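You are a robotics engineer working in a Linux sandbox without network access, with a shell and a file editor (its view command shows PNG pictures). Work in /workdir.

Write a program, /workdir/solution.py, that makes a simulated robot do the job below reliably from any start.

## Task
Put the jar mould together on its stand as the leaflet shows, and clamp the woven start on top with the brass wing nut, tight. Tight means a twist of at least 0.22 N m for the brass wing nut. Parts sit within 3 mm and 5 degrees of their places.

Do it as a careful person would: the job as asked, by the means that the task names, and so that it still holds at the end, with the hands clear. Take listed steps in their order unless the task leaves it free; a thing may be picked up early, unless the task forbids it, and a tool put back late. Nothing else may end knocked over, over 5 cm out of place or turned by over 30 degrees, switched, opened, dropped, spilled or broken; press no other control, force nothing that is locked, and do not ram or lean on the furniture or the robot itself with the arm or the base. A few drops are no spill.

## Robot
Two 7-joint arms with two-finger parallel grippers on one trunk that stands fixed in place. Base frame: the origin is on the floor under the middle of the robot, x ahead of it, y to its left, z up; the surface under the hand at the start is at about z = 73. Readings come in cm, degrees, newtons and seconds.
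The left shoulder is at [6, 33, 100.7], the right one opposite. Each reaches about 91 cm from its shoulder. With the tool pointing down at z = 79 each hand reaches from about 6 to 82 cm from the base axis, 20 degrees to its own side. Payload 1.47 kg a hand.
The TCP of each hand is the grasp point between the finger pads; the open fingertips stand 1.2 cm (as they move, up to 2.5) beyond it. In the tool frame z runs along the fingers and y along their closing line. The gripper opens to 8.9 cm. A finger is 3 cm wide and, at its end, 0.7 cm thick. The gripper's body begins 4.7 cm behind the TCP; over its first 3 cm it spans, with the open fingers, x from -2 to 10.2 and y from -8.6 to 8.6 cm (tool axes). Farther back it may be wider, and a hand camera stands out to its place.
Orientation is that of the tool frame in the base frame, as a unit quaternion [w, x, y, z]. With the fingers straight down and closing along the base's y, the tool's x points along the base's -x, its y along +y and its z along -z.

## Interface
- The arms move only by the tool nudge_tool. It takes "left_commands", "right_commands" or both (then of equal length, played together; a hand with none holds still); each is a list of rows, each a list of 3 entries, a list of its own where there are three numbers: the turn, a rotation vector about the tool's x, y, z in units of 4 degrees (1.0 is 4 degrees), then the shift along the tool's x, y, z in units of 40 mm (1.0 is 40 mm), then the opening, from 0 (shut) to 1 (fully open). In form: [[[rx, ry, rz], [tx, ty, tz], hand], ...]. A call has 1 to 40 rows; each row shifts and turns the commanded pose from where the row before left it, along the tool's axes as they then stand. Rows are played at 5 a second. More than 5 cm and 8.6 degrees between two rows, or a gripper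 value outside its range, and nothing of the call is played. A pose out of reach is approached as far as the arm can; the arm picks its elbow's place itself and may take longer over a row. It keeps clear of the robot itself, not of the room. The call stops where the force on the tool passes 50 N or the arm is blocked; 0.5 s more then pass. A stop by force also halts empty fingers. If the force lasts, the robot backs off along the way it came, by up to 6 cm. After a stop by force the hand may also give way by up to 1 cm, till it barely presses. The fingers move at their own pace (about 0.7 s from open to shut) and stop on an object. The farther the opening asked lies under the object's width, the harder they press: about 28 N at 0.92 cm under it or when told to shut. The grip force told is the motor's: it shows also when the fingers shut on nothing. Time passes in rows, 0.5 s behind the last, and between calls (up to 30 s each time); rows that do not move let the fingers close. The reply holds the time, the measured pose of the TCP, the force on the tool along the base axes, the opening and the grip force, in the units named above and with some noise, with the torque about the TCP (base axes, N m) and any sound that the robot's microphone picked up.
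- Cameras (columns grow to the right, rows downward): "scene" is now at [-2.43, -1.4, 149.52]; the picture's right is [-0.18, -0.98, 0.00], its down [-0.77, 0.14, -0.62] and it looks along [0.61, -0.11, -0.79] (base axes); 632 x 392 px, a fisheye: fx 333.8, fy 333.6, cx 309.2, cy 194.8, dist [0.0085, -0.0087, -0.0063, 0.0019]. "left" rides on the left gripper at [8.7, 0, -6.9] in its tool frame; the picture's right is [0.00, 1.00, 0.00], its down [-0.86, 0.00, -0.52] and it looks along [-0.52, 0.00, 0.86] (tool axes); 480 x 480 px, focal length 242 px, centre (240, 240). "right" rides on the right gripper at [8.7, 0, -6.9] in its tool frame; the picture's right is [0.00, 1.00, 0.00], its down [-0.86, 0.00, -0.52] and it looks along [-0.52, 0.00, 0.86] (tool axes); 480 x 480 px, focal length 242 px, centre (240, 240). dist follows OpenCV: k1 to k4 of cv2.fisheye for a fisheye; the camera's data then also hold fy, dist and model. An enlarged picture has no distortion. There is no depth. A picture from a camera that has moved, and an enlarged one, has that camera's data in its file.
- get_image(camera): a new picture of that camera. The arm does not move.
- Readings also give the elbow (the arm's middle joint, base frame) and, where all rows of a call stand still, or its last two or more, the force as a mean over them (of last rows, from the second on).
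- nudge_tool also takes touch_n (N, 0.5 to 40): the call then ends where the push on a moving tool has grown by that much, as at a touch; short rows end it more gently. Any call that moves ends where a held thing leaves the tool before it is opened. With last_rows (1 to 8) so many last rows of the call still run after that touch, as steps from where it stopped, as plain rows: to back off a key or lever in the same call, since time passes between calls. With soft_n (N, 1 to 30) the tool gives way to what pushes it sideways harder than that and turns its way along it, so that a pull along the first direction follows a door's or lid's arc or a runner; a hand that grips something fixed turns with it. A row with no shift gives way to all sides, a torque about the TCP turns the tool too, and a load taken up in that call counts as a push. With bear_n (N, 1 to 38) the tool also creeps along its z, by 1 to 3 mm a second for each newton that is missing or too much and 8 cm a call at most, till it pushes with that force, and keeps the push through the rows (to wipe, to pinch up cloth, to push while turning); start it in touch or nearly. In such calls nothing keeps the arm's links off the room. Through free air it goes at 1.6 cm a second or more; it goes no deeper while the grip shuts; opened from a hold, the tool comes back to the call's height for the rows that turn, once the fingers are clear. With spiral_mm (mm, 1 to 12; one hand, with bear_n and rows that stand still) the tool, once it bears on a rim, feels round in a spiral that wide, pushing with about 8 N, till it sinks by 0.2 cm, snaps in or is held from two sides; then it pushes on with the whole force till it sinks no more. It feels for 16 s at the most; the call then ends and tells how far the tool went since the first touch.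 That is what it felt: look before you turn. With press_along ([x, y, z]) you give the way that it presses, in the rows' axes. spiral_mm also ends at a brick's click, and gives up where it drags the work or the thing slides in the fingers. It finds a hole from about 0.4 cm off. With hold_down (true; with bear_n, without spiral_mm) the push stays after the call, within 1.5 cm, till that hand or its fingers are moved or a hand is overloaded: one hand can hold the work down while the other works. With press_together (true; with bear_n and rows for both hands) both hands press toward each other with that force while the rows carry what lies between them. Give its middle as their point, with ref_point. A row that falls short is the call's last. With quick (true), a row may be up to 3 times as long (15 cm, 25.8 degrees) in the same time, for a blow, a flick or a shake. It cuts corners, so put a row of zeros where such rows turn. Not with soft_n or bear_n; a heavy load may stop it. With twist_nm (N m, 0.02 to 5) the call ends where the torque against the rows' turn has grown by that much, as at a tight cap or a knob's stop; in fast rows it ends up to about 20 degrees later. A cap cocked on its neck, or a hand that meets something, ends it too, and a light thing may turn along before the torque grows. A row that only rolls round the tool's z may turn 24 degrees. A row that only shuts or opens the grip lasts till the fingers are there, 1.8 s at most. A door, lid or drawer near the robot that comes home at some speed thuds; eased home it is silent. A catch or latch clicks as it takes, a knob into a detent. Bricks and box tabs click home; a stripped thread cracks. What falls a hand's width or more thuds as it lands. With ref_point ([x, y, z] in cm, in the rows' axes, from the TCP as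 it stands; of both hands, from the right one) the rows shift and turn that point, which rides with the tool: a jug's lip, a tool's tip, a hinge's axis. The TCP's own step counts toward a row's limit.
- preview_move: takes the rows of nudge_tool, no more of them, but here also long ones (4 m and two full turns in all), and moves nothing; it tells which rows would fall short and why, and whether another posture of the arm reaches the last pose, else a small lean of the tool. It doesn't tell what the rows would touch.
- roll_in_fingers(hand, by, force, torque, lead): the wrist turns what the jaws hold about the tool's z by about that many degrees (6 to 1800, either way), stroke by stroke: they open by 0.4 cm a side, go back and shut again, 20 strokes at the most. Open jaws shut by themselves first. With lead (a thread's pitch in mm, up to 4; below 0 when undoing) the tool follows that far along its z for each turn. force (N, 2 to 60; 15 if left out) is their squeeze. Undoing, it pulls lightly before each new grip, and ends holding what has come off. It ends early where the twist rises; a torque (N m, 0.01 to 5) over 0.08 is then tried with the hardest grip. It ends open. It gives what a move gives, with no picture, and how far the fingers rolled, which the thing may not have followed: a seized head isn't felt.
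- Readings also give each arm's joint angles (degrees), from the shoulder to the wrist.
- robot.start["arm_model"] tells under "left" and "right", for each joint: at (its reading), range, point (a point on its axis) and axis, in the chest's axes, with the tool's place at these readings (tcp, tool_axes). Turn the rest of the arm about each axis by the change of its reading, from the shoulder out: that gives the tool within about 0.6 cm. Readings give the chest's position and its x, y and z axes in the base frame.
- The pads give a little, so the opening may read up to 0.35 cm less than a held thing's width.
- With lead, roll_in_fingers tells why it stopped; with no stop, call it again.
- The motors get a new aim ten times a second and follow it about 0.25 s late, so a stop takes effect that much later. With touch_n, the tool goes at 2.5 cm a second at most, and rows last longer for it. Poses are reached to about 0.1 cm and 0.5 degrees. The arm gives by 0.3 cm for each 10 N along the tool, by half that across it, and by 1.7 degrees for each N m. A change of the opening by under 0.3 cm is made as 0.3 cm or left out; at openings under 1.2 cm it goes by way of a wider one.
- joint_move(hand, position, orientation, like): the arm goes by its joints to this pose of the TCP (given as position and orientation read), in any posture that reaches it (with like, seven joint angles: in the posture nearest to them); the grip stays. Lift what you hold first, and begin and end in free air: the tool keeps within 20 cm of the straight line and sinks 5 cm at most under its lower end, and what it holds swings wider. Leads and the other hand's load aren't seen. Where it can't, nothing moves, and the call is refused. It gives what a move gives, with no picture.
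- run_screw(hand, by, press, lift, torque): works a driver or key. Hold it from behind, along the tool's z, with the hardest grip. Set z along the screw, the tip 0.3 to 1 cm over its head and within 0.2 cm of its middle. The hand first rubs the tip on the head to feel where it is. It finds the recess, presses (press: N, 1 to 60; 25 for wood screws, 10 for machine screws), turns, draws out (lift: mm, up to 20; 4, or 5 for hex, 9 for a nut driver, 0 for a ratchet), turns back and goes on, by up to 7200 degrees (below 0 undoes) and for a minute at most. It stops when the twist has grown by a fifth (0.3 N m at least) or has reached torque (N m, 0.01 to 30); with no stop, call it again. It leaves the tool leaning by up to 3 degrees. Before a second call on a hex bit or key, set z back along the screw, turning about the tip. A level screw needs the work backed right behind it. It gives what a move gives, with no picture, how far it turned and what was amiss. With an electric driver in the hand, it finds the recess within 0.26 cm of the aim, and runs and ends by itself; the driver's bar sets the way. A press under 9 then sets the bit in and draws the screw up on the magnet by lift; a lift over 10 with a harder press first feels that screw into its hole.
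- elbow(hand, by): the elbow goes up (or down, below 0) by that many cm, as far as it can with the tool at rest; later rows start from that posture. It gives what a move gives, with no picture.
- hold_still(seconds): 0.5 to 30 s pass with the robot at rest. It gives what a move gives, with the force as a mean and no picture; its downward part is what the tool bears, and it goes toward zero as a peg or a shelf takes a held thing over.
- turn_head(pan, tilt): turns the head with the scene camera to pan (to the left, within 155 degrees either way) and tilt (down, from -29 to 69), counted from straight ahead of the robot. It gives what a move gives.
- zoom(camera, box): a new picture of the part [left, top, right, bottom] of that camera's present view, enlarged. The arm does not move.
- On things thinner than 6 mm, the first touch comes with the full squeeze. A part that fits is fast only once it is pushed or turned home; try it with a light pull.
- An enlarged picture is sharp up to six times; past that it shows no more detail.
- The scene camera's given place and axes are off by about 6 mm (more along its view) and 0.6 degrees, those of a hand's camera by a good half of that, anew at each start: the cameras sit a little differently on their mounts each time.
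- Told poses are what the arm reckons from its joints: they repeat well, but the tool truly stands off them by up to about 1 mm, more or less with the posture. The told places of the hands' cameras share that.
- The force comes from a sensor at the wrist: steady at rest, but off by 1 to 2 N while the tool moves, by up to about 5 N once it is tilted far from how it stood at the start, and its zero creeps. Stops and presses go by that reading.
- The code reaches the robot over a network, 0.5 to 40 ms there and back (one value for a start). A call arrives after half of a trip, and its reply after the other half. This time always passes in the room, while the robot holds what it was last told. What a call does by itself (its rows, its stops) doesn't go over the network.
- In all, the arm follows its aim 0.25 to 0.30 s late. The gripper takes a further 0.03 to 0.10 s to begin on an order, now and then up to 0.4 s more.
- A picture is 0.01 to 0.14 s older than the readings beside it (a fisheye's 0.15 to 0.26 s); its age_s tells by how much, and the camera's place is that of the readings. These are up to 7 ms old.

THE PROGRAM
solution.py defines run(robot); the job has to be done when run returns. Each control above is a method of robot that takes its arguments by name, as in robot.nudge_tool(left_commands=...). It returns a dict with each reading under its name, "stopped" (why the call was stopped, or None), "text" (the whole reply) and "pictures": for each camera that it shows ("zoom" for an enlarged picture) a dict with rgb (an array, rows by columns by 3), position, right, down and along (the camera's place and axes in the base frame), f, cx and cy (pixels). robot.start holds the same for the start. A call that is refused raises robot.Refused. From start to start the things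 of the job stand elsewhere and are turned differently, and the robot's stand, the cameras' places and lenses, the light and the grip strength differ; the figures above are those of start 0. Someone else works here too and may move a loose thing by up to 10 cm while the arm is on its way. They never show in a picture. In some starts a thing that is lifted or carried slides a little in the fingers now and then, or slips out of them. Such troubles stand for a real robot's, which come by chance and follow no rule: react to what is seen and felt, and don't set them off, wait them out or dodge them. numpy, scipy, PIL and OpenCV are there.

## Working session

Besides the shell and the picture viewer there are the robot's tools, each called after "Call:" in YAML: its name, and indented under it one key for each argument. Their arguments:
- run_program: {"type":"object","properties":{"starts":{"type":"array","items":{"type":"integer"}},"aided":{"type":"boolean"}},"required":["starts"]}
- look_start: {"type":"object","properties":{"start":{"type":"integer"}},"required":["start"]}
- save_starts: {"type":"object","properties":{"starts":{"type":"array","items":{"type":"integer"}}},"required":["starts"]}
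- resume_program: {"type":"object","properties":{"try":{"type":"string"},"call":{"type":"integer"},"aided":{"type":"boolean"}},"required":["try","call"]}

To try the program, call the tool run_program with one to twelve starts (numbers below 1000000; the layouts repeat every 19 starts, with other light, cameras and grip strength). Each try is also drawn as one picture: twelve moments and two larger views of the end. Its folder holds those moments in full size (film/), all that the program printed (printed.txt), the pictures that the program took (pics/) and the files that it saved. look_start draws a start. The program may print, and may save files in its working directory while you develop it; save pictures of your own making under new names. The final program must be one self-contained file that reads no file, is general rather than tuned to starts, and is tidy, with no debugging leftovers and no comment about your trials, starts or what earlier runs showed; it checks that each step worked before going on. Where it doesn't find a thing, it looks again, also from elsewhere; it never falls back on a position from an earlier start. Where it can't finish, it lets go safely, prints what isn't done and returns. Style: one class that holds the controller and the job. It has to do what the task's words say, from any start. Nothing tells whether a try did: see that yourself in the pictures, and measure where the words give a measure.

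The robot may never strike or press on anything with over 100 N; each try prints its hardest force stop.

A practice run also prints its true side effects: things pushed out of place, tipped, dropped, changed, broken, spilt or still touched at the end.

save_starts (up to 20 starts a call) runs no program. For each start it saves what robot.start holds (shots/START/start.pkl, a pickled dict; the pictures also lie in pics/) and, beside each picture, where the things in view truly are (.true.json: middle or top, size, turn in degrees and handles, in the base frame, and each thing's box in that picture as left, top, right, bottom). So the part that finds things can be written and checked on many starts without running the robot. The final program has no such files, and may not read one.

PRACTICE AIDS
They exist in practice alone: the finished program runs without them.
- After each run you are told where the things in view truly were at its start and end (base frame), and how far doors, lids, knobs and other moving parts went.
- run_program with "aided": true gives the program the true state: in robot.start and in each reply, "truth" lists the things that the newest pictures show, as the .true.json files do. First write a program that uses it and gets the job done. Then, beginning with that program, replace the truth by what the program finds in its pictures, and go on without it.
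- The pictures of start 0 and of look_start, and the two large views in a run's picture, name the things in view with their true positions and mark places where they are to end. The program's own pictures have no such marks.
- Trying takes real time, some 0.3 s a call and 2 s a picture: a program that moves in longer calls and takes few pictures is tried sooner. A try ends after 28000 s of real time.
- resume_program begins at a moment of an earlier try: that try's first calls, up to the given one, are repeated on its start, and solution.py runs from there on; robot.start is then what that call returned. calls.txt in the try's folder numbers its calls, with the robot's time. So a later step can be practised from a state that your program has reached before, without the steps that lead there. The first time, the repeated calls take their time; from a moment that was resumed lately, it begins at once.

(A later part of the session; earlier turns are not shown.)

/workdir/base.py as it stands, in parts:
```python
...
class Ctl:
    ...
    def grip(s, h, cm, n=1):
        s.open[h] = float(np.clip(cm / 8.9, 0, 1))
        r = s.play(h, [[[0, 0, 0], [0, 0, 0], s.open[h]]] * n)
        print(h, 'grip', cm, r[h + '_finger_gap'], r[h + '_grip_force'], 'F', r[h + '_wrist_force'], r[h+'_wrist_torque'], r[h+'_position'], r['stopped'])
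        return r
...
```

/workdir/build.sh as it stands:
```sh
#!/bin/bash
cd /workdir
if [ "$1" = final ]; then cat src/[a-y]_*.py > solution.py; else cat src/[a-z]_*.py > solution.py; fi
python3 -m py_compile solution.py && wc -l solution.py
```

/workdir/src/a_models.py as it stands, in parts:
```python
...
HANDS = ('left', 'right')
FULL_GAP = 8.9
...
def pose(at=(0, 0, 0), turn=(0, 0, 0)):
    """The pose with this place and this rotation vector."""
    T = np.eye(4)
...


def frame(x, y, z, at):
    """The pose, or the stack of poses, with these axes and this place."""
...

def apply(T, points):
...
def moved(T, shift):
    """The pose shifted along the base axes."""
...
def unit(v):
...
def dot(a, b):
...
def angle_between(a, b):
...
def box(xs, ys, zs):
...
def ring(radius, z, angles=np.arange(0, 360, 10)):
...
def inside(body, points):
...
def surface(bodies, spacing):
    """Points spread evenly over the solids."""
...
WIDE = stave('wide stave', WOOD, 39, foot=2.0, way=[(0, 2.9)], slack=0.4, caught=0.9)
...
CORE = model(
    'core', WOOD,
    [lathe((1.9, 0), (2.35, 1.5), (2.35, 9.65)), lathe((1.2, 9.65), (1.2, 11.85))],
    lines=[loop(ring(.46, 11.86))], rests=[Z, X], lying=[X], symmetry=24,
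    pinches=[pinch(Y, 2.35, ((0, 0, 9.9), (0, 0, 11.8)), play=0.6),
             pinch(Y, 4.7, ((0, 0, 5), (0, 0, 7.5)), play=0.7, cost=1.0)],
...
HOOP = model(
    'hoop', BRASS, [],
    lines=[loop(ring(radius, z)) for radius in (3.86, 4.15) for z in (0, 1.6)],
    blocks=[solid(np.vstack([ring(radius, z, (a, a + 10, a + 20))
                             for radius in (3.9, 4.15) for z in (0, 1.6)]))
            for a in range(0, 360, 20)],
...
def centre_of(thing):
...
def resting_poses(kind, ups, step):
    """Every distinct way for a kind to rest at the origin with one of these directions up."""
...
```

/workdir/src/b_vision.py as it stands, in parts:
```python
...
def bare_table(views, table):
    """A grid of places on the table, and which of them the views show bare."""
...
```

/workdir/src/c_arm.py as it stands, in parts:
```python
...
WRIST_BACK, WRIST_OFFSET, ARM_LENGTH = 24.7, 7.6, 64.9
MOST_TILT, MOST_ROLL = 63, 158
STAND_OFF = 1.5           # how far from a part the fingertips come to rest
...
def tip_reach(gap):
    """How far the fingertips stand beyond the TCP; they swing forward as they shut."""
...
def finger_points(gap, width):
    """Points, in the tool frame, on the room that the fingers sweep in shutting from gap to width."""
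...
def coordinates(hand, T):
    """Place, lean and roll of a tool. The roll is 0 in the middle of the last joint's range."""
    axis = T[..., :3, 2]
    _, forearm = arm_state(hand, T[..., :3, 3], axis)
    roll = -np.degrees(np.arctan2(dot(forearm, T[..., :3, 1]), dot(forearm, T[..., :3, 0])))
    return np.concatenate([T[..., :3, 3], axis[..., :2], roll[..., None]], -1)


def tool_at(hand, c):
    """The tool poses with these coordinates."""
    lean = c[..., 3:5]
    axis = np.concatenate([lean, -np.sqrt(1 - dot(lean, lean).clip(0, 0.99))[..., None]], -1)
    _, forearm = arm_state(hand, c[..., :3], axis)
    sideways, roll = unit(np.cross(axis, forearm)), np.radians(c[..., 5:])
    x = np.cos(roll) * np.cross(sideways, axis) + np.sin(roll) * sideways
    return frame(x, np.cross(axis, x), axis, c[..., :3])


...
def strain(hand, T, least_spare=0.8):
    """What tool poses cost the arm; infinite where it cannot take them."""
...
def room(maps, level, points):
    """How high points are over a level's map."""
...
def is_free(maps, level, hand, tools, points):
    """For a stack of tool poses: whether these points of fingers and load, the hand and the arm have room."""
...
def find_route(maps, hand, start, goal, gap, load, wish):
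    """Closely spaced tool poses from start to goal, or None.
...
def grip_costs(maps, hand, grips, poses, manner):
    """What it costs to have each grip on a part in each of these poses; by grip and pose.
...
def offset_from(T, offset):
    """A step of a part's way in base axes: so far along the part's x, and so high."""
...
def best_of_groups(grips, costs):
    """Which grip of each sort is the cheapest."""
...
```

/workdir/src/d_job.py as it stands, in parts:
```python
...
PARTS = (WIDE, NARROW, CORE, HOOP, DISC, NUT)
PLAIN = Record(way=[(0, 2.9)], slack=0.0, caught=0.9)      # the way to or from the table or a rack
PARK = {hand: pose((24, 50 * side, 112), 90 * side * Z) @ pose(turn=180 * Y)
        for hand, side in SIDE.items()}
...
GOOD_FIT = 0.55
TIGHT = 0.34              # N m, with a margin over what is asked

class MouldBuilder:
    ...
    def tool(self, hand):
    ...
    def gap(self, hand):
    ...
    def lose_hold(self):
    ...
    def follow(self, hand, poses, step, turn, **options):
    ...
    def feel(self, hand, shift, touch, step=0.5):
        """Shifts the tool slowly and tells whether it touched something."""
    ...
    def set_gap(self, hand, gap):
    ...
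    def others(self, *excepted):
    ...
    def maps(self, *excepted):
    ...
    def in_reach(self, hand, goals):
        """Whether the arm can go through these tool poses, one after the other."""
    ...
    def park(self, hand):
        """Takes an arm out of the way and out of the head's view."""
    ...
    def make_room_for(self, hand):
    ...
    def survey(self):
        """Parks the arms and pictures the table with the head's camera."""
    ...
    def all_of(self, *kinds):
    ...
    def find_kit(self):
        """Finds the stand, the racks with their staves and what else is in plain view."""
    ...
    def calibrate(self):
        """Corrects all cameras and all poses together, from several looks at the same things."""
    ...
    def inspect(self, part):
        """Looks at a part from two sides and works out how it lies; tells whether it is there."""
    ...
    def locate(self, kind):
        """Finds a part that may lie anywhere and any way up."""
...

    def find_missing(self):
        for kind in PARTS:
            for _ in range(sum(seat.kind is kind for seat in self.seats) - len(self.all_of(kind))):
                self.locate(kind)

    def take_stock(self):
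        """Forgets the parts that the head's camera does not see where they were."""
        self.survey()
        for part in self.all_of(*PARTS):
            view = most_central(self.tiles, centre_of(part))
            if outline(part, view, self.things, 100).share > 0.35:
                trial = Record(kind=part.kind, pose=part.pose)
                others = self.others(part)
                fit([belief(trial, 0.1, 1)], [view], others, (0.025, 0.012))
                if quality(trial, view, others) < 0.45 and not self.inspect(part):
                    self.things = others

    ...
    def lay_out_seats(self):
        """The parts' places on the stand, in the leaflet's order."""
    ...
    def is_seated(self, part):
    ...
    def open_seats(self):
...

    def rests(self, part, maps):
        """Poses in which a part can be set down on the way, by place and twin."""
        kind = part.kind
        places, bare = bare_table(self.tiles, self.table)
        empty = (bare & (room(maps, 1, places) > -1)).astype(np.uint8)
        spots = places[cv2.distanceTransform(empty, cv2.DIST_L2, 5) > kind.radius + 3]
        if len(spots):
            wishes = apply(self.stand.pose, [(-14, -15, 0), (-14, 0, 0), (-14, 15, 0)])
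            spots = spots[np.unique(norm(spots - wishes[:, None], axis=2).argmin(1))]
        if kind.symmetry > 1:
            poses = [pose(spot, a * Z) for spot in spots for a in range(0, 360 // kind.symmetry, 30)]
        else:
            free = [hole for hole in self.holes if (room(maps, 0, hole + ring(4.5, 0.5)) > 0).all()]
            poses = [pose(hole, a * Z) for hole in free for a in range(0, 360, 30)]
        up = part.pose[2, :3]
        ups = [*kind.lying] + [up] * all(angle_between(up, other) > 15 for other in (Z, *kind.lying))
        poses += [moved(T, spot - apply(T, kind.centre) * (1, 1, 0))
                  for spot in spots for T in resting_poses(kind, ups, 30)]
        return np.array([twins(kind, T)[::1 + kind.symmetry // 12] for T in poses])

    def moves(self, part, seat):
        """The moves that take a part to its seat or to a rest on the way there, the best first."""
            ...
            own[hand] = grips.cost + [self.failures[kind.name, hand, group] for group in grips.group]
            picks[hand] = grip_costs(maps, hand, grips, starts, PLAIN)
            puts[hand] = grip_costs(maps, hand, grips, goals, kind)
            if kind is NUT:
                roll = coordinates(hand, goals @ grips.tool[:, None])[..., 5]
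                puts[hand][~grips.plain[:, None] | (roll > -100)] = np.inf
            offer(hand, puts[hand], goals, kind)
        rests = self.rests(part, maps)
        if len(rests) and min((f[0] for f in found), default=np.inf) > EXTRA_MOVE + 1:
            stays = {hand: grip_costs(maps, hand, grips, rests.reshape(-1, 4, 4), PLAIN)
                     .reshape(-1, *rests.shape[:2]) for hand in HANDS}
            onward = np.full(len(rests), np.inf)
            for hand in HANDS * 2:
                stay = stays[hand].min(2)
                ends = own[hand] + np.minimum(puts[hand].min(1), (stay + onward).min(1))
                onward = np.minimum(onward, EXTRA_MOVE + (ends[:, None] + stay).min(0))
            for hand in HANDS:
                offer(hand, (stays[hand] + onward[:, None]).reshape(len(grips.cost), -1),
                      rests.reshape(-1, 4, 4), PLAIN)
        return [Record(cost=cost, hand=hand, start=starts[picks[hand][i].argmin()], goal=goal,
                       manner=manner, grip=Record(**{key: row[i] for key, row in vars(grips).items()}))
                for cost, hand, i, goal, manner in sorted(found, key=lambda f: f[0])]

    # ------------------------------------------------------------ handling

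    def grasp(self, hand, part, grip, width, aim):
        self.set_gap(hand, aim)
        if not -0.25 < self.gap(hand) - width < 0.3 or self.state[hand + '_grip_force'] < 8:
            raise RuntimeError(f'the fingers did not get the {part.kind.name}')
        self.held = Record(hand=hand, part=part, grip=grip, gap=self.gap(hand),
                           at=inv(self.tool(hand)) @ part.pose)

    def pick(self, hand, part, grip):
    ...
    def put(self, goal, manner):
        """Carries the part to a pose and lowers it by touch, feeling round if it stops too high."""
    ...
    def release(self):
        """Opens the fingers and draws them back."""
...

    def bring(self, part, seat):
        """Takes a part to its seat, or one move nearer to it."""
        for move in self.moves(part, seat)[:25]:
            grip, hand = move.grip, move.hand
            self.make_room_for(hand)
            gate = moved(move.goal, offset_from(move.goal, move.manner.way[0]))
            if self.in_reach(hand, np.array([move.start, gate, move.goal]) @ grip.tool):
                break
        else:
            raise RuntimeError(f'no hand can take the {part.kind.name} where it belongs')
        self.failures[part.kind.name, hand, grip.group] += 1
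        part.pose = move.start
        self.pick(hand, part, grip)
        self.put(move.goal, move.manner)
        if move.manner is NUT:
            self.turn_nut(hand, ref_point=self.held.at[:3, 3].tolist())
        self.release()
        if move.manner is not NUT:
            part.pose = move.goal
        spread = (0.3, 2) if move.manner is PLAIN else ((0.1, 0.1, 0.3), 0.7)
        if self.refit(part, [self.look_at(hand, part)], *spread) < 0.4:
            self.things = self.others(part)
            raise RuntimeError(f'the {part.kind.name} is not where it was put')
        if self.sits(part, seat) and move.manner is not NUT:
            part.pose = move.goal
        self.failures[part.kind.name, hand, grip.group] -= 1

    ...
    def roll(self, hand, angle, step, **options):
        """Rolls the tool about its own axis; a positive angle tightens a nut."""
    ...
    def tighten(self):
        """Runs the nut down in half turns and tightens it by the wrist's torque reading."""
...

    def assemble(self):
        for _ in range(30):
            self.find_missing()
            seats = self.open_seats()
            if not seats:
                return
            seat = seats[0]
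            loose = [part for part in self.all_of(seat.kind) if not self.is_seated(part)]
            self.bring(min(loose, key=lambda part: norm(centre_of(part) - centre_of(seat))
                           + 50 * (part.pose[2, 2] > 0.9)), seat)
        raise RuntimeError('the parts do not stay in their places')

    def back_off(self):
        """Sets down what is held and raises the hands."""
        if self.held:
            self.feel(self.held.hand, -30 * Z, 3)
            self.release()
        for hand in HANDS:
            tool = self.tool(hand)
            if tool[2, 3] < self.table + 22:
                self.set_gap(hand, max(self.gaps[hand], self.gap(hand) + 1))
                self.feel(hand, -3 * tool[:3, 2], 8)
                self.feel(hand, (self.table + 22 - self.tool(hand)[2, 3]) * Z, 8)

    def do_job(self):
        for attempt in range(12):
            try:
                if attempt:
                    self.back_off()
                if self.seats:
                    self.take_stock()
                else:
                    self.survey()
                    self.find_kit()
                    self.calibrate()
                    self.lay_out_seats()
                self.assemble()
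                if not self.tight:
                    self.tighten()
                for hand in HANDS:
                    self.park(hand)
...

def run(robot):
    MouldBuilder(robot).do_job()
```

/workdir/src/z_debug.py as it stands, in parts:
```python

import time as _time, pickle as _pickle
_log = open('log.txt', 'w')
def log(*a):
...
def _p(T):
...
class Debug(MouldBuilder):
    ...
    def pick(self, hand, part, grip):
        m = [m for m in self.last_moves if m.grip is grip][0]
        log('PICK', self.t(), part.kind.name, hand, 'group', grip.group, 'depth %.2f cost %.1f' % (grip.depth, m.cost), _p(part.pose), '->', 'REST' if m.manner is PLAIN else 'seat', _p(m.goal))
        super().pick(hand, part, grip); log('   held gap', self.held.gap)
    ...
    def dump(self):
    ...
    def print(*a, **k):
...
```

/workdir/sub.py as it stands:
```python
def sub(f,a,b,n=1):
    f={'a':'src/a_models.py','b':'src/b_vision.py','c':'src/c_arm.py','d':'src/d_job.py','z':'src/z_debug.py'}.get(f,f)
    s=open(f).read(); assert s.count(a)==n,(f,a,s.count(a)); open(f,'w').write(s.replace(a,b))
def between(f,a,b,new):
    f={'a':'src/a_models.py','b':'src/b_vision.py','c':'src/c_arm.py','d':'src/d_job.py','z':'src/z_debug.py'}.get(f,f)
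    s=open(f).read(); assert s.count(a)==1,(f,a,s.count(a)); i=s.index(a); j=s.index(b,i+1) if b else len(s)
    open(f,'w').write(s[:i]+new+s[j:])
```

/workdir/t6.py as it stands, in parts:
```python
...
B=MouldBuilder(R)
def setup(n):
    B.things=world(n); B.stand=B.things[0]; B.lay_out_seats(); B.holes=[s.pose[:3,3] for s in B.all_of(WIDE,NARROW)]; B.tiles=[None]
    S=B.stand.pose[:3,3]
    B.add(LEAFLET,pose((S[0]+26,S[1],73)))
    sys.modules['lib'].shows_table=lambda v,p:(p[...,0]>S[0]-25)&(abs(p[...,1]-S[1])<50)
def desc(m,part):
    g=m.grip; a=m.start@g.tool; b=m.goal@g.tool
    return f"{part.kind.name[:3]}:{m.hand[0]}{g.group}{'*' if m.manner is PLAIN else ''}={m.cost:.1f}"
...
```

```bash
cd /workdir && export OMP_NUM_THREADS=1 OPENBLAS_NUM_THREADS=1 && python3 - <<'E'
s=open('t6.py').read()
i=s.index("    sys.modules['lib'].shows_table"); j=s.index("def desc")
s=s[:i]+"    sys.modules['lib'].shows_table=lambda v,p:(p[...,0]>S[0]-26)&(abs(p[...,1]-S[1])<50)\n"+s[j:]
open('t6.py','w').write(s)
E
cat > t10.py <<'E'
from t6 import *
setup(9)
W=B.all_of(WIDE); W[0].pose=B.seats[0].pose
z=unit(np.array([-.95,.23,-.19])); x=unit(np.array([.21,.04,-.98])); y=unit(np.cross(z,x)); x=np.cross(y,z)
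p=W[1]; p.pose=frame(x,y,z,(55.66,8.98,76.44)); print(apply(p.pose,WIDE.corners).min(0))
g=B.grips['wide stave']; maps=B.maps(p)
for h in HANDS:
    c=grip_costs(maps,h,g,p.pose[None],PLAIN)[:,0]; print(h,{int(g.group[i]):round(c[i],1) for i in best_of_groups(g,c)})
print(sorted(set(g.group.tolist())))
t=time.time(); ms=B.moves(p,B.seats[1]); print(time.time()-t,[desc(m,p) for m in ms[:5]])
print(len(B.rests(p,maps)))
E
python3 t10.py; ls runs/026_start9/d05*
```

```text
[43.75378734  5.85817786 73.07968346]
left {550: np.float64(0.5), 2550: np.float64(0.1), 2551: np.float64(1.0), 2625: np.float64(0.7), 2626: np.float64(1.2)}
right {550: np.float64(0.5), 2550: np.float64(0.1), 2551: np.float64(0.1), 2625: np.float64(0.7), 2626: np.float64(0.7)}
[-450, -449, -375, -374, -290, -289, -225, -224, -150, -149, -100, -99, -50, -49, 0, 1, 50, 51, 100, 101, 150, 151, 225, 226, 290, 291, 375, 376, 450, 451, 550, 551, 625, 626, 710, 711, 775, 776, 850, 851, 900, 901, 950, 951, 1000, 1001, 1050, 1051, 1100, 1101, 1150, 1151, 1225, 1226, 1290, 1291, 1375, 1376, 1450, 1451, 1550, 1551, 1625, 1626, 1710, 1711, 2290, 2291, 2375, 2376, 2450, 2451, 2550, 2551, 2625, 2626, 3225, 3226, 3290, 3291, 3375, 3376, 3450, 3451]
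1.6389756202697754 ['wid:l2550*=10.8', 'wid:r2550*=10.8', 'wid:l550*=11.4', 'wid:r550*=11.4', 'wid:l2551*=11.7']
96
runs/026_start9/d050_wide.jpg
runs/026_start9/d051_insp.jpg
```

View /workdir/runs/026_start9/d051_insp.jpg

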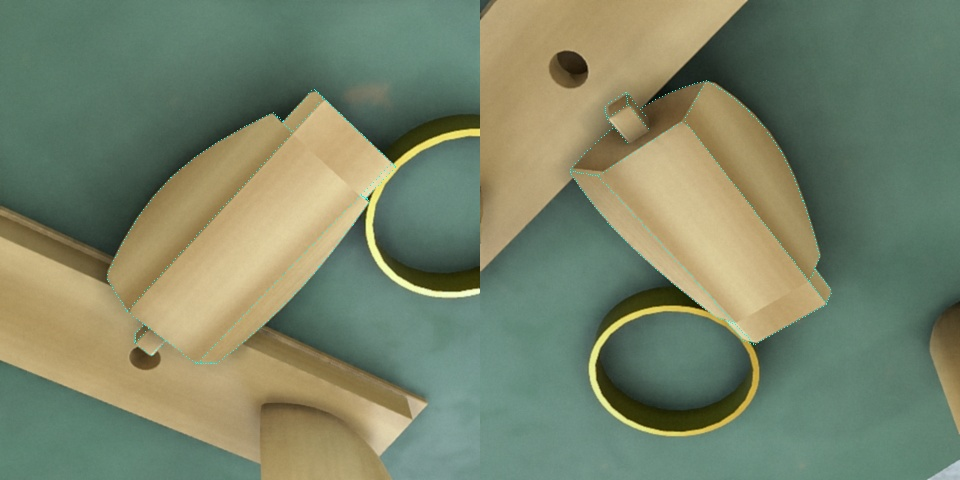

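```bash
cd /workdir && export OMP_NUM_THREADS=1 OPENBLAS_NUM_THREADS=1 && cat > t10.py <<'E'
from t6 import *
rng=np.random.default_rng(int(sys.argv[1]))
for trial in range(int(sys.argv[2])):
    n=rng.integers(19); setup(n); k=rng.choice([0,1,2,3,4,5,6,6,7,7,8,8,9,9]); 
    for seat in B.seats[:k]:
        loose=[p for p in B.all_of(seat.kind) if not B.is_seated(p)]
        min(loose,key=lambda p:norm(centre_of(p)-centre_of(seat))).pose=seat.pose
    seat=B.seats[k]; part=min([p for p in B.all_of(seat.kind) if not B.is_seated(p)],key=lambda p:norm(centre_of(p)-centre_of(seat)))
    maps=B.maps(part); r=rng.integers(len(part.kind.rests)); a,b=centre_of(part),centre_of(seat)
    while True:
        T=pose(turn=rng.uniform(0,360)*Z)@resting_poses(part.kind,[part.kind.rests[r]],30)[0]
        c=a+(b-a)*rng.uniform()+rng.normal(0,6,3); c[2]=73
        T=moved(T,c-apply(T,part.kind.centre)*(1,1,0))
        if part.kind.symmetry==1 and r==0: r=1; continue
        if room(maps,0,apply(T,surface(part.kind.bodies,.3))).min()>-.1 and c[0]>B.stand.pose[0,3]-24: break
    part.pose=T; out=[]
    for _ in range(5):
        ms=B.moves(part,seat)
        if not ms: out.append('NONE'); break
        m=ms[0]; out.append(desc(m,part)[4:]); g=m.grip; part.pose=m.start; back=pose(-(g.depth+STAND_OFF)*Z)
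        if find_route(B.maps(),m.hand,PARK[m.hand],m.start@g.tool@back,g.gap,np.zeros((0,3)),1) is None: out[-1]+='!in'
        gate=moved(m.goal,offset_from(m.goal,m.manner.way[0]))
        if find_route(B.maps(part),m.hand,moved(m.start@g.tool,2.5*Z),gate@g.tool,g.width,apply(inv(g.tool),part.kind.cloud),1) is None: out[-1]+='!carry'
        part.pose=m.goal
        if m.manner is not PLAIN: break
    print(n,k,part.kind.name[:4],'rest',r,(c-B.stand.pose[:3,3])[:2].round(),*out,flush=True)
E
(python3 t10.py 1 45 > v/p1.txt &  python3 t10.py 2 45 > v/p2.txt; wait); cat v/p1.txt v/p2.txt | sort -k3,5 
```

```text
10 6 core rest 0 [-13.  15.] r0=0.8
11 6 core rest 0 [-11.  22.] r50=1.1
12 6 core rest 0 [-9.  7.] r0=0.8
18 6 core rest 0 [  6. -10.] r0=0.8
18 6 core rest 0 [-12.  -1.] r0=0.8
0 6 core rest 1 [ 6. -8.] r-450*=9.0 l-225=5.2
10 6 core rest 1 [-17.   9.] r-290=6.8
12 6 core rest 1 [-19.  -3.] r-225=5.4
16 6 core rest 1 [-12.  19.] r290=6.8
17 6 core rest 1 [-16.   1.] r-450*=8.4 r-225=5.2
4 6 core rest 1 [-15.   8.] l290=5.5
8 6 core rest 1 [-14.   6.] r-450*=8.6 r-225=5.2
12 7 hoop rest 0 [-7. 22.] r0=0.8
13 7 hoop rest 0 [-6. 28.] r0=0.8
15 7 hoop rest 0 [-6. 15.] l0=0.8
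7 7 hoop rest 0 [-3. 32.] r0=0.8
12 7 hoop rest 1 [-14.  16.] r-290=5.2
14 7 hoop rest 1 [-16.  22.] l225=4.8
14 7 hoop rest 1 [-8. 21.] l-225=4.8
16 7 hoop rest 1 [-15.  11.] r-225=5.0
10 4 narr rest 1 [12. -1.] r1151=7.4
11 3 narr rest 1 [14. -8.] NONE
12 4 narr rest 1 [ -2. -17.] r3291*=10.6 r-50=1.5
12 4 narr rest 1 [12. -1.] r3291*=9.7 r-50=1.5
15 3 narr rest 1 [ -1. -18.] l3291*=10.2 r-49=1.7
18 5 narr rest 1 [ -5. -36.] r3290*=9.6 r50=1.5
2 3 narr rest 1 [14.  7.] r3290*=11.8 r-49=1.7
15 4 narr rest 2 [-15. -10.] r776*=9.4 l-50=1.5
10 4 narr rest 3 [ -2. -15.] NONE
3 4 narr rest 3 [ -2. -29.] NONE
6 5 narr rest 3 [-13. -11.] r551*=14.3 l776*=9.7 r50=1.5
0 3 narr rest 4 [11. -5.] NONE
3 3 narr rest 4 [ -3. -11.] l775*=9.9 l-49=1.7
4 3 narr rest 4 [ -1. -16.] NONE
5 5 narr rest 4 [-14.  -7.] NONE
12 3 narr rest 5 [-7. -6.] NONE
9 4 narr rest 5 [11. -5.] NONE
12 5 narr rest 6 [ -7. -35.] NONE
16 3 narr rest 6 [ -3. -20.] NONE
5 3 narr rest 6 [ -6. -13.] NONE
7 3 narr rest 6 [-8. -8.] NONE
13 0 wide rest 1 [ -5. -14.] r3226=5.2
16 1 wide rest 1 [-5. 26.] r3291*=9.0!carry r1001=0.9!carry
18 2 wide rest 1 [19. 40.] l3226=5.8
2 0 wide rest 1 [-4. 17.] l3450*=8.6 r3226=4.8
3 0 wide rest 1 [13. 10.] NONE
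13 0 wide rest 2 [-9. 15.] l2551*=8.6 l776=4.8
13 1 wide rest 2 [-7. 28.] l550*=9.9 r776=5.9
13 2 wide rest 2 [-6.  8.] NONE
13 2 wide rest 2 [-8. -8.] r850=5.8
15 1 wide rest 2 [13.  6.] r710*=8.6 l1=0.5
16 0 wide rest 2 [-3. 25.] l625*=14.9!carry l625*=9.8 l775=4.8
12 0 wide rest 3 [-7. 19.] l550*=9.9 l776=5.1
3 2 wide rest 3 [-11.  12.] r775=5.5
7 0 wide rest 3 [11. 10.] NONE
17 1 wide rest 4 [-4. 23.] r710*=8.9 r0=0.5
17 2 wide rest 4 [-5. 31.] l776*=8.6 r1=0.5
18 0 wide rest 4 [-5. 23.] l775=5.1
12 1 wide rest 5 [13. 25.] NONE
12 1 wide rest 5 [15. 23.] NONE
14 0 wide rest 5 [ -5. -12.] NONE
1 0 wide rest 6 [-5. -9.] NONE
2 2 wide rest 6 [-15.  -0.] l2291*=11.3 r1000=0.9
4 1 wide rest 6 [-3. 16.] r2290*=10.9 r0=0.5
5 0 wide rest 6 [-10.  17.] l2291=7.8
5 1 wide rest 6 [-1. 43.] l2290*=11.7 l1=0.5
5 2 wide rest 6 [-5. 21.] l2290*=10.9 l0=0.5
0 9 wing rest 0 [-12. -34.] r0=0.1
11 9 wing rest 0 [ 8. -8.] NONE
14 9 wing rest 0 [-9. -8.] l1000*=3.6 r0=0.1
5 9 wing rest 1 [ -7. -13.] l711*=9.3 l0=0.1
2 9 wing rest 2 [-13. -35.] NONE
4 9 wing rest 2 [  0. -25.] NONE
5 9 wing rest 2 [ -2. -25.] NONE
5 9 wing rest 3 [-12. -39.] NONE
12 9 wing rest 4 [-18.  -3.] l550*=13.9 l850*=9.0 l0=0.1
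4 9 wing rest 4 [-9. -8.] l550*=13.9 l850*=9.0 r0=0.1
5 9 wing rest 4 [ -5. -13.] NONE
6 9 wing rest 4 [-19. -23.] l550*=13.9 l850*=9.0 r0=0.1
8 9 wing rest 5 [ -4. -10.] NONE
0 8 wove rest 0 [-20. -24.] r0=0.9
11 8 wove rest 0 [-11.   6.] r0=1.4
11 8 wove rest 0 [-20.  -9.] r0=1.4
13 8 wove rest 0 [ -5. -17.] r0=0.9
15 8 wove rest 0 [ -4. -13.] l0=0.9
17 8 wove rest 0 [-10. -12.] r0=0.9
7 8 wove rest 0 [-14.  -3.] r0=0.9
7 8 wove rest 0 [-14.  -3.] r0=0.9
8 8 wove rest 0 [ -4. -22.] r0=0.9
8 8 wove rest 0 [-21. -16.] r0=0.9
```

```bash
cd /workdir && export OMP_NUM_THREADS=1 OPENBLAS_NUM_THREADS=1 && python3 - <<'E'
from sub import *
sub('c',"    return np.concatenate([T[..., :3, 3], axis[..., :2], roll[..., None]], -1)","""    lean = unit(axis[..., :2]) * np.radians(angle_between(axis, -Z))[..., None]
    return np.concatenate([T[..., :3, 3], lean, roll[..., None]], -1)""")
sub('c',"""    lean = c[..., 3:5]
    axis = np.concatenate([lean, -np.sqrt(1 - dot(lean, lean).clip(0, 0.99))[..., None]], -1)
""","""    tilt = norm(c[..., 3:5], axis=-1, keepdims=True)
    axis = np.concatenate([np.sin(tilt) * unit(c[..., 3:5]), -np.cos(tilt)], -1)
""")
sub('c',"MOST_TILT, MOST_ROLL = 63, 158","MOST_TILT, MOST_ROLL = 92, 158")
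E
(python3 t10.py 1 45 > v/p1.txt &  python3 t10.py 2 45 > v/p2.txt; wait); cat v/p1.txt v/p2.txt | sort -k3,5 | grep -v "rest 0.*=[01]\..$"
```

```text
0 6 core rest 1 [ 6. -8.] r-450*=9.0 l-225=5.2
10 6 core rest 1 [-17.   9.] l375=6.7
12 6 core rest 1 [-19.  -3.] r-225=5.4
16 6 core rest 1 [-12.  19.] l375=6.7
17 6 core rest 1 [-16.   1.] r-450*=8.4 r-225=5.2
4 6 core rest 1 [-15.   8.] l290=5.5
8 6 core rest 1 [-14.   6.] r-450*=8.6 r-225=5.2
12 7 hoop rest 1 [-14.  16.] r-290=5.2
14 7 hoop rest 1 [-16.  22.] l225=4.8
14 7 hoop rest 1 [-8. 21.] l-225=4.8
16 7 hoop rest 1 [-15.  11.] r-225=5.0
10 4 narr rest 1 [12. -1.] r1151=7.4
11 3 narr rest 1 [14. -8.] NONE
12 4 narr rest 1 [ -2. -17.] r3291*=10.6 r-50=1.5
12 4 narr rest 1 [12. -1.] r3291*=9.7 r-50=1.5
15 3 narr rest 1 [ -1. -18.] l3291*=10.2 r-49=1.7
18 5 narr rest 1 [ -5. -36.] r3290*=9.6 r50=1.5
2 3 narr rest 1 [14.  7.] r3290*=11.8 r-49=1.7
15 4 narr rest 2 [-15. -10.] r776*=9.4 l-50=1.5
10 4 narr rest 3 [ -2. -15.] NONE
3 4 narr rest 3 [ -2. -29.] NONE
6 5 narr rest 3 [-13. -11.] r626*=11.5 r50=1.5
0 3 narr rest 4 [11. -5.] NONE
3 3 narr rest 4 [ -3. -11.] l775*=9.9 l-49=1.7
4 3 narr rest 4 [ -1. -16.] NONE
5 5 narr rest 4 [-14.  -7.] NONE
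12 3 narr rest 5 [-7. -6.] NONE
9 4 narr rest 5 [11. -5.] NONE
12 5 narr rest 6 [ -7. -35.] r2375*=13.2 l50=1.5
16 3 narr rest 6 [ -3. -20.] r2375*=14.8 l-50=2.8
5 3 narr rest 6 [ -6. -13.] r2375*=13.6 r51=2.0
7 3 narr rest 6 [-8. -8.] r2375*=13.7 r51=1.7
13 0 wide rest 1 [ -5. -14.] r3226=5.2
16 1 wide rest 1 [-5. 26.] r3291*=9.0!carry r1001=0.9!carry
18 2 wide rest 1 [19. 40.] l3226=5.8
2 0 wide rest 1 [-4. 17.] l3450*=8.6 r3226=4.8
3 0 wide rest 1 [13. 10.] NONE
13 0 wide rest 2 [-9. 15.] l2551*=8.6 l776=4.8
13 1 wide rest 2 [-7. 28.] l550*=9.9 r776=5.9
13 2 wide rest 2 [-6.  8.] NONE
13 2 wide rest 2 [-8. -8.] r850=5.8
15 1 wide rest 2 [13.  6.] r710*=8.6 l1=0.5
16 0 wide rest 2 [-3. 25.] l625=7.5
12 0 wide rest 3 [-7. 19.] l626=7.0
3 2 wide rest 3 [-11.  12.] r775=5.5
7 0 wide rest 3 [11. 10.] NONE
17 1 wide rest 4 [-4. 23.] r710*=8.9 r0=0.5
17 2 wide rest 4 [-5. 31.] l776*=8.6 r1=0.5
18 0 wide rest 4 [-5. 23.] l775=5.1
12 1 wide rest 5 [13. 25.] NONE
12 1 wide rest 5 [15. 23.] NONE
14 0 wide rest 5 [ -5. -12.] NONE
1 0 wide rest 6 [-5. -9.] NONE
2 2 wide rest 6 [-15.  -0.] l376=9.7
4 1 wide rest 6 [-3. 16.] r375=9.7
5 0 wide rest 6 [-10.  17.] l2291=7.8
5 1 wide rest 6 [-1. 43.] l2290*=11.7 l1=0.5
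5 2 wide rest 6 [-5. 21.] l375=9.7
11 9 wing rest 0 [ 8. -8.] NONE
5 9 wing rest 1 [ -7. -13.] l711*=9.3 l0=0.1
2 9 wing rest 2 [-13. -35.] NONE
4 9 wing rest 2 [  0. -25.] NONE
5 9 wing rest 2 [ -2. -25.] NONE
5 9 wing rest 3 [-12. -39.] NONE
12 9 wing rest 4 [-18.  -3.] l550*=13.9 l850*=9.0 l0=0.1
4 9 wing rest 4 [-9. -8.] l550*=13.9 l850*=9.0 r0=0.1
5 9 wing rest 4 [ -5. -13.] NONE
6 9 wing rest 4 [-19. -23.] l550*=13.9 l850*=9.0 r0=0.1
8 9 wing rest 5 [ -4. -10.] NONE
```

```bash
cd /workdir && export OMP_NUM_THREADS=1 OPENBLAS_NUM_THREADS=1 && cat > t11.py <<'E'
from t6 import *
for n in map(int,sys.argv[1:]):
  for k in (1,4,9):
    setup(n)
    for seat in B.seats[:k]:
        loose=[p for p in B.all_of(seat.kind) if not B.is_seated(p)]
        min(loose,key=lambda p:norm(centre_of(p)-centre_of(seat))).pose=seat.pose
    if k<6: B.things=B.others(*B.all_of(CORE,HOOP))
    seat=B.seats[k]; part=min([p for p in B.all_of(seat.kind) if not B.is_seated(p)],key=lambda p:norm(centre_of(p)-centre_of(seat)))
    for r in range(1,len(part.kind.rests)):
        out=[]
        for yaw in (0,90,180,270):
            T=pose(turn=yaw*Z)@resting_poses(part.kind,[part.kind.rests[r]],30)[0]
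            c=B.stand.pose[:3,3]+(-16,10,-3.45); part.pose=moved(T,c-apply(T,part.kind.centre)*(1,1,0))
            ms=B.moves(part,seat); out.append(desc(ms[0],part)[4:] if ms else 'NONE')
        print(n,part.kind.name[:4],r,*out,flush=True)
E
(python3 t11.py 15 > v/p1.txt &  python3 t11.py 1 > v/p2.txt; wait); cat v/p1.txt v/p2.txt
```

```text
15 wide 1 l3290*=8.6 l3290*=8.6 l3290*=8.6 r3290*=8.6
15 wide 2 l776=5.2 l775=5.2 l626=7.8 l776=4.8
15 wide 3 l625=9.0 l775=5.5 r710=8.7 l776=5.5
15 wide 4 l775=6.3 r776=6.5 l710=6.3 l626=8.2
15 wide 5 r1551=11.9 r1711=8.3 r1711=7.8 r1710=7.8
15 wide 6 r2450*=16.2 r376=9.7 r376=9.7 r375=9.7
15 narr 1 l3290*=9.6 r1151=7.6 l3225*=9.4 r3225*=9.3
15 narr 2 l551*=10.3 r711=6.4 l550*=10.3 r711=6.5
15 narr 3 r550*=11.8 r711=7.5 r711=7.2 l711=8.5
15 narr 4 r711=7.5 r711=7.2 l711=8.5 l551*=11.8
15 narr 5 l1626*=13.2 r-450*=15.3 l1626*=13.2 r1626*=13.2
15 narr 6 r2375*=13.2 l2375*=13.2 l2375*=13.2 l2375*=13.2
15 wing 1 l711*=9.3 l711*=9.3 r711*=9.3 l711*=9.3
15 wing 2 NONE NONE NONE NONE
15 wing 3 NONE NONE NONE NONE
15 wing 4 l551*=13.9 r551*=13.9 l550*=13.9 l550*=13.9
15 wing 5 NONE NONE NONE NONE
1 wide 1 l3226*=9.8 l3290*=10.2 l3290*=10.3 l3226*=9.8
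1 wide 2 l626=7.8 l775=4.8 l775=4.8 r776=5.5
1 wide 3 l551=10.1 l775=5.5 r776=6.2 l776=5.5
1 wide 4 l711=6.3 r776=6.2 l775=5.5 l551=10.1
1 wide 5 l1711=8.8 l1626=10.2 r1551*=16.7 l1710=8.8
1 wide 6 l2291*=14.0 r2291*=14.0 l2450*=18.3 l2290*=14.0
1 narr 1 r3225*=9.9 r3225*=9.9 r3375*=11.7 r3290*=10.4
1 narr 2 l551*=10.3 l711=8.3 r711=6.4 r711=6.4
1 narr 3 r550*=12.0 l711=9.1 r711=7.2 l711=9.1
1 narr 4 l711=9.1 r711=7.2 l711=9.1 r550*=11.8
1 narr 5 l1626*=15.5 r-450*=17.9 l1626*=15.5 r1626*=15.5
1 narr 6 r2375*=13.8 r451*=15.5 r2375*=13.8 r2375*=13.9
1 wing 1 r850*=9.6 l711*=10.2 l850*=9.6 l850*=9.6
1 wing 2 NONE NONE NONE NONE
1 wing 3 NONE NONE NONE NONE
1 wing 4 l551*=14.4 l551*=14.4 l550*=14.4 l550*=14.4
1 wing 5 NONE NONE NONE NONE
```

```bash
cd /workdir && export OMP_NUM_THREADS=1 OPENBLAS_NUM_THREADS=1 && python3 - <<'E'
from sub import *
between('d',"    def find_missing(self):","    def take_stock(self):",'''    def find_missing(self):
        """Looks for the parts whose places are not known, so that no route runs into them."""
        for kind in PARTS:
            with suppress(RuntimeError):
                for _ in range(sum(seat.kind is kind for seat in self.seats) - len(self.all_of(kind))):
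                    self.locate(kind)

''')
between('d',"    def rests(self, part, maps):","        if kind.symmetry > 1:",'''    def free_spots(self, part, maps):
        """A few places on the table, in front of the stand if it may be, with room for a part."""
        places, bare = bare_table(self.tiles, self.table)
        empty = (bare & (room(maps, 1, places) > -1)).astype(np.uint8)
        room_around = cv2.distanceTransform(empty, cv2.DIST_L2, 5)
        spots = places[room_around >= min(part.kind.radius + 3, room_around.max())]
        wishes = apply(self.stand.pose, [(-14, -15, 0), (-14, 0, 0), (-14, 15, 0)])
        return spots[np.unique(norm(spots - wishes[:, None], axis=2).argmin(1))]

    def rests(self, part, maps):
        """Poses in which a part can be set down on the way, by place and twin."""
        kind, spots = part.kind, self.free_spots(part, maps)
''')
sub('d',"        if len(rests) and min(","        if min(")
sub('d',"    # ------------------------------------------------------------ handling\n",'''    def drags(self, part):
        """Ways to draw a part over the table with the shut fingertips on its top, the best first."""
        maps, centre = self.maps(part), centre_of(part)
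        cloud, fingers = apply(part.pose, part.kind.cloud), finger_points(0, 0)
        top = np.append(centre[:2], cloud[norm((cloud - centre)[:, :2], axis=1) < 1.5, 2].max())
        shifts = np.arange(1, 13)[:, None, None] * ring(1, 0, range(0, 360, 20))
        least = min(room(maps, 0, cloud).min(), 0) - 0.3
        passable = ((room(maps, 0, cloud + shifts[..., None, :]).min(-1) > least)
                    & inside(self.area, centre * (1, 1, 0) + self.table * Z + shifts + 8 * unit(shifts)))
        shifts = shifts[2::3][passable.cumprod(0)[2::3] > 0]
        ends = moved(np.repeat(part.pose[None], len(shifts), 0), shifts)
        grips, spots = self.grips[part.kind.name], self.free_spots(part, maps)
        gains = np.min([(grip_costs(maps, hand, grips, ends, PLAIN) + grips.cost[:, None]).min(0)
                        for hand in HANDS], axis=0).clip(0, 12)
        gains += 0.3 * norm(centre + shifts[:, None] - spots, axis=2).min(1)
        turns = np.array([pose(turn=lean) @ pose(turn=roll * Z) @ pose(turn=180 * Y)
                          for lean in (0 * Z, *ring(20, 0, range(0, 360, 45)), *ring(40, 0, range(0, 360, 45)))
                          for roll in range(0, 360, 45)])
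        tools = moved(turns, top + 0.5 * Z - apply(turns, tip_reach(0) * Z))
        found = []
        for hand in HANDS:
            for shift, gain in zip(shifts, gains):
                way = [moved(tools, step) for step in (2 * Z, 0 * Z, shift / 3, shift / 1.5, shift)]
                costs = np.max([np.where(is_free(maps, 0, hand, T, fingers), strain(hand, T), np.inf)
                                for T in way], axis=0)
                if np.isfinite(costs).any():
                    found.append(Record(cost=gain + costs.min(), hand=hand, shift=shift,
                                        tool=way[0][costs.argmin()]))
        return sorted(found, key=lambda drag: drag.cost)

    # ------------------------------------------------------------ handling
''')
sub('d',"""        else:
            raise RuntimeError(f'no hand can take the {part.kind.name} where it belongs')
""","""        else:
            return self.drag(part)
""")
sub('d',"    def bring(self, part, seat):",'''    def drag(self, part):
        """Draws a part that no grip can reach towards the open table."""
        for drag in self.drags(part)[:10]:
            hand = drag.hand
            self.make_room_for(hand)
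            if self.in_reach(hand, [drag.tool, moved(drag.tool, drag.shift - 2 * Z)]):
                break
        else:
            raise RuntimeError(f'no hand can get at the {part.kind.name}')
        self.set_gap(hand, 0)
        self.travel(hand, drag.tool)
        self.feel(hand, -4 * Z, 2.5, 0.3)
        self.follow(hand, [moved(self.tool(hand), drag.shift)], 0.6, 4, bear_n=4,
                    press_along=(-self.tool(hand)[2, :3]).tolist())
        self.feel(hand, 6 * Z, 10)
        part.pose = moved(part.pose, drag.shift)
        if not self.inspect(part):
            self.things = self.others(part)

    def set_aside(self):
        """Puts down what is held: on a proper rest if it can, else by touch on the open table."""
        held, hand, part = self.held, self.held.hand, self.held.part
        maps = self.maps(part)
        with suppress(RuntimeError):
            self.feel(hand, (1 - room(maps, 0, apply(part.pose, part.kind.cloud)).min()).clip(0) * Z, 12)
            rests = self.rests(part, maps).reshape(-1, 4, 4)
            grips = Record(**{key: np.array([value]) for key, value in vars(held.grip).items()})
            costs = grip_costs(maps, hand, grips, rests, PLAIN)[0]
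            if np.isfinite(costs).any():
                self.put(rests[costs.argmin()], PLAIN)
                return self.release()
        if self.held:
            with suppress(RuntimeError):
                spot = min(self.free_spots(part, maps), key=lambda spot: norm(spot - centre_of(part)))
                self.travel(hand, moved(self.tool(hand), spot + (part.kind.radius + 3) * Z - centre_of(part)))
        if self.held:
            self.feel(hand, (self.table - self.tool(hand)[2, 3]) * Z, 3)
            self.release()

    def bring(self, part, seat):''')
between('d',"    def assemble(self):","def run(robot):",'''    def assemble(self):
        """Seats the parts in the leaflet's order; of like parts, one that has fallen goes first."""
        for _ in range(30):
            seats = self.open_seats()
            if not seats:
                return
            seat = seats[0]
            loose = [part for part in self.all_of(seat.kind) if not self.is_seated(part)]
            self.bring(min(loose or [self.locate(seat.kind)],
                           key=lambda part: norm(centre_of(part) - centre_of(seat))
                           + 50 * (part.pose[2, 2] > 0.9)), seat)
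        raise RuntimeError('the parts do not stay in their places')

    def back_off(self):
        """Sets down what is held and raises the hands."""
        if self.held:
            with suppress(RuntimeError):
                self.set_aside()
        for hand in HANDS:
            tool = self.tool(hand)
            if tool[2, 3] < self.table + 22:
                self.set_gap(hand, max(self.gaps[hand], self.gap(hand) + 1))
                self.feel(hand, -3 * tool[:3, 2], 8)
                self.feel(hand, (self.table + 22 - self.tool(hand)[2, 3]) * Z, 8)

    def attempt(self):
        """Looks how things stand and does what is left of the job."""
        if self.seats:
            self.take_stock()
        else:
            self.survey()
            self.find_kit()
            self.calibrate()
            self.lay_out_seats()
        if not self.tight:
            self.find_missing()
            self.assemble()
            self.tighten()
            self.take_stock()

    def do_job(self):
        troubles = []
        while len(troubles) < MOST_TROUBLES and troubles[-5:] != troubles[-1:] * 5 or not troubles:
            try:
                self.attempt()
                break
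            except RuntimeError as trouble:
                troubles.append(str(trouble))
                print(f'Trouble: {trouble}.')
                with suppress(RuntimeError):
                    self.back_off()
        for hand in HANDS:
            with suppress(RuntimeError):
                self.park(hand)
        left = [f'{seat.kind.name} not seen in its place' for seat in self.open_seats()]
        left += ['wing nut not tight'] * (not self.tight) + ['nothing put together'] * (not self.seats)
        print('Not done: ' + ', '.join(left) if left else 'The mould is together and the wing nut is tight.')


''')
sub('d',"TIGHT = 0.34 ","MOST_TROUBLES = 25\nTIGHT = 0.34 ")
sub('z',"    def back_off(self):","""    def drag(self, part):
        d = self.drags(part); log('DRAG', self.t(), part.kind.name, _p(part.pose), len(d), d and (d[0].hand, round(d[0].cost, 1), d[0].shift.round(1), _p(d[0].tool))); self.dump()
        super().drag(part)
    def set_aside(self):
        log('SET ASIDE', self.t()); super().set_aside()
    rng = None; dropped = None
    def travel(self, hand, goal):
        if FORCE and self.held and self.last_pick.manner is not PLAIN:
            if self.rng is None: self.rng = np.random.default_rng(int(abs(self.errors['left'][0]) * 1e6)); self.dropped = Counter()
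            key = (self.held.part.kind.name, len(self.open_seats()))
            if self.dropped[key] < FORCE.get(key[0], 0):
                self.dropped[key] += 1; self.drop_at = self.rng.uniform(0.03, 1)
        super().travel(hand, goal)
    drop_at = None
    def play(self, hand, rows, **options):
        if self.drop_at is not None:
            k = int(self.drop_at * len(rows)); self.drop_at = None; gap = self.held.grip.gap + 1
            rows = rows[:k] + [[r[0], r[1], min(1, gap / FULL_GAP)] for r in rows[k:k + 3]]; self.gaps[hand] = min(gap, FULL_GAP)
            super().play(hand, rows, **options); log('FORCED DROP', self.t(), k, _p(self.held.part.pose)); self.lose_hold()
        return super().play(hand, rows, **options)
    def back_off(self):""")
sub('z',"        m = [m for m in self.last_moves if m.grip is grip][0]","        m = self.last_pick = [m for m in self.last_moves if m.grip is grip][0]")
sub('z',"import time as _time","FORCE = {}\nimport time as _time")
E
cat > t12.py <<'E'
from t6 import *
setup(3); B.area=box((B.stand.pose[0,3]-26,100),(-60,50),(72,74))
p=B.all_of(WIDE)[0]; T=pose(turn=90*Z)@resting_poses(WIDE,[X],30)[0]; c=B.stand.pose[:3,3]+(13,10,-3.45); p.pose=moved(T,c-apply(T,WIDE.centre)*(1,1,0))
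t=time.time(); d=B.drags(p); print(time.time()-t,len(d)); [print(x.hand,x.cost,x.shift,x.tool[:3,2]) for x in d[:5]]
E
python3 t12.py; ./build.sh
```

```text
0.24570322036743164 20
left 6.951729658959559 [-1.04188907  5.90884652  0.        ] [ 8.65956056e-17  8.65956056e-17 -1.00000000e+00]
right 6.951729658959559 [-1.04188907  5.90884652  0.        ] [-8.65956056e-17  8.65956056e-17 -1.00000000e+00]
left 7.717857634090794 [-0.52094453  2.95442326  0.        ] [ 8.65956056e-17  8.65956056e-17 -1.00000000e+00]
right 7.717857634090794 [-0.52094453  2.95442326  0.        ] [-8.65956056e-17  8.65956056e-17 -1.00000000e+00]
left 8.968462615670592 [-1.5        -2.59807621  0.        ] [ 8.65956056e-17  8.65956056e-17 -1.00000000e+00]
1795 solution.py
```

Call:
run_program:
  starts: [9,7]
  aided: true

```text
start 9: the program ran to its end; ended at 1114 s after 600 calls; force stops 0; side effects: none; picture: runs/027_start9/film.png
truly, at the start (base frame, cm): wide mould stave middle [58.5, 19.0, 80.3], turned -180.0 degrees; narrow key stave middle [58.5, -34.0, 80.3], turned -180.0 degrees; wide mould stave middle [58.5, 9.5, 80.3], turned -180.0 degrees; narrow key stave middle [58.5, -43.5, 80.3], turned 180.0 degrees; wide mould stave middle [58.5, 0.0, 80.3], turned -180.0 degrees; narrow key stave middle [58.5, -53.0, 80.3], turned 180.0 degrees; round mould core middle [36.1, 6.7, 78.9], turned 92.0 degrees; brass neck hoop middle [45.6, 18.1, 73.8], turned -116.0 degrees; woven jar start middle [43.0, -37.0, 75.4], turned 90.0 degrees; brass wing nut middle [42.3, -44.6, 74.7], turned -79.0 degrees; split rim peg middle [42.0, 41.6, 76.4], turned 0.0 degrees
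truly, at the end (base frame, cm): wide mould stave middle [50.3, -14.8, 81.7], turned 150.0 degrees; narrow key stave middle [54.0, -12.7, 81.7], turned 90.0 degrees; wide mould stave middle [57.8, -14.8, 81.7], turned 30.0 degrees; wide mould stave middle [54.0, -21.3, 81.6], turned -90.0 degrees; narrow key stave middle [50.2, -19.2, 81.7], turned -150.0 degrees; round mould core middle [54.0, -17.0, 82.3], turned 97.0 degrees; brass neck hoop middle [54.0, -16.9, 87.2], turned -113.0 degrees; woven jar start middle [53.9, -17.1, 88.4], turned 1.0 degrees; brass wing nut middle [54.0, -17.0, 89.8], turned 139.0 degrees; split rim peg middle [42.0, 48.4, 76.4], turned 0.0 degrees; split rim peg middle [42.0, 51.8, 76.4], turned 0.0 degrees; split rim peg middle [42.0, 45.0, 76.4], turned 0.0 degrees; split rim peg middle [42.0, 55.2, 76.4], turned 0.0 degrees; split rim peg middle [42.0, 41.6, 76.4], turned 0.0 degrees; split rim peg middle [42.0, 58.6, 76.4], turned 0.0 degrees; split rim peg middle [42.0, 62.0, 76.4], turned 0.0 degrees
Trouble: the fingers did not get the woven start.
Trouble: the fingers did not get the wing nut.
Trouble: the wing nut is not where it was.
Trouble: the wing nut is not where it was.
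The mould is together and the wing nut is tight.

start 7: the program ran to its end; ended at 4443 s after 1766 calls; force stops 0; side effects: none; picture: runs/027_start7/film.png
truly, at the start (base frame, cm): wide mould stave middle [68.4, 14.0, 80.3], turned -180.0 degrees; narrow key stave middle [68.5, -39.0, 80.3], turned -180.0 degrees; wide mould stave middle [68.5, 4.5, 80.3], turned -180.0 degrees; wide mould stave middle [68.5, -5.0, 80.3], turned -180.0 degrees; narrow key stave middle [68.5, -58.0, 80.3], turned -180.0 degrees; round mould core middle [79.3, -3.6, 78.9], turned 84.0 degrees; brass neck hoop middle [57.8, 18.3, 73.8], turned -65.0 degrees; woven jar start middle [53.0, -42.0, 75.4], turned 90.0 degrees; brass wing nut middle [53.9, -47.2, 74.7], turned 177.0 degrees; split rim peg middle [52.0, 36.6, 76.4], turned 0.0 degrees; split rim peg middle [52.0, 40.0, 76.4], turned 0.0 degrees
truly, at the end (base frame, cm): wide mould stave middle [60.2, -19.8, 81.7], turned 150.0 degrees; narrow key stave middle [64.0, -17.6, 81.7], turned 90.0 degrees; wide mould stave middle [67.8, -19.8, 81.7], turned 29.0 degrees; wide mould stave middle [64.0, -26.3, 81.6], turned -89.0 degrees; narrow key stave middle [60.2, -24.2, 81.6], turned -150.0 degrees; round mould core middle [63.9, -22.0, 82.3], turned -40.0 degrees; brass neck hoop middle [63.9, -21.9, 87.2], turned -7.0 degrees; woven jar start middle [64.1, -22.0, 88.4], turned 162.0 degrees; brass wing nut middle [64.0, -22.0, 89.8], turned -79.0 degrees; split rim peg middle [52.0, 50.2, 76.4], turned 0.0 degrees
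Trouble: the fingers did not get the woven start.
Trouble: the wing nut is not where it was.
Trouble: the wing nut is not where it was.
Trouble: the wing nut is not where it was.
Trouble: the fingers did not get the wing nut.
Trouble: the fingers did not get the wing nut.
Trouble: the wing nut is not where it was.
Trouble: the fingers did not get the wing nut.
Trouble: the fingers did not get the wing nut.
Trouble: the parts do not stay in their places.
Trouble: the fingers did not get the wing nut.
Trouble: the fingers did not get the wing nut.
The mould is together and the wing nut is tight.
```

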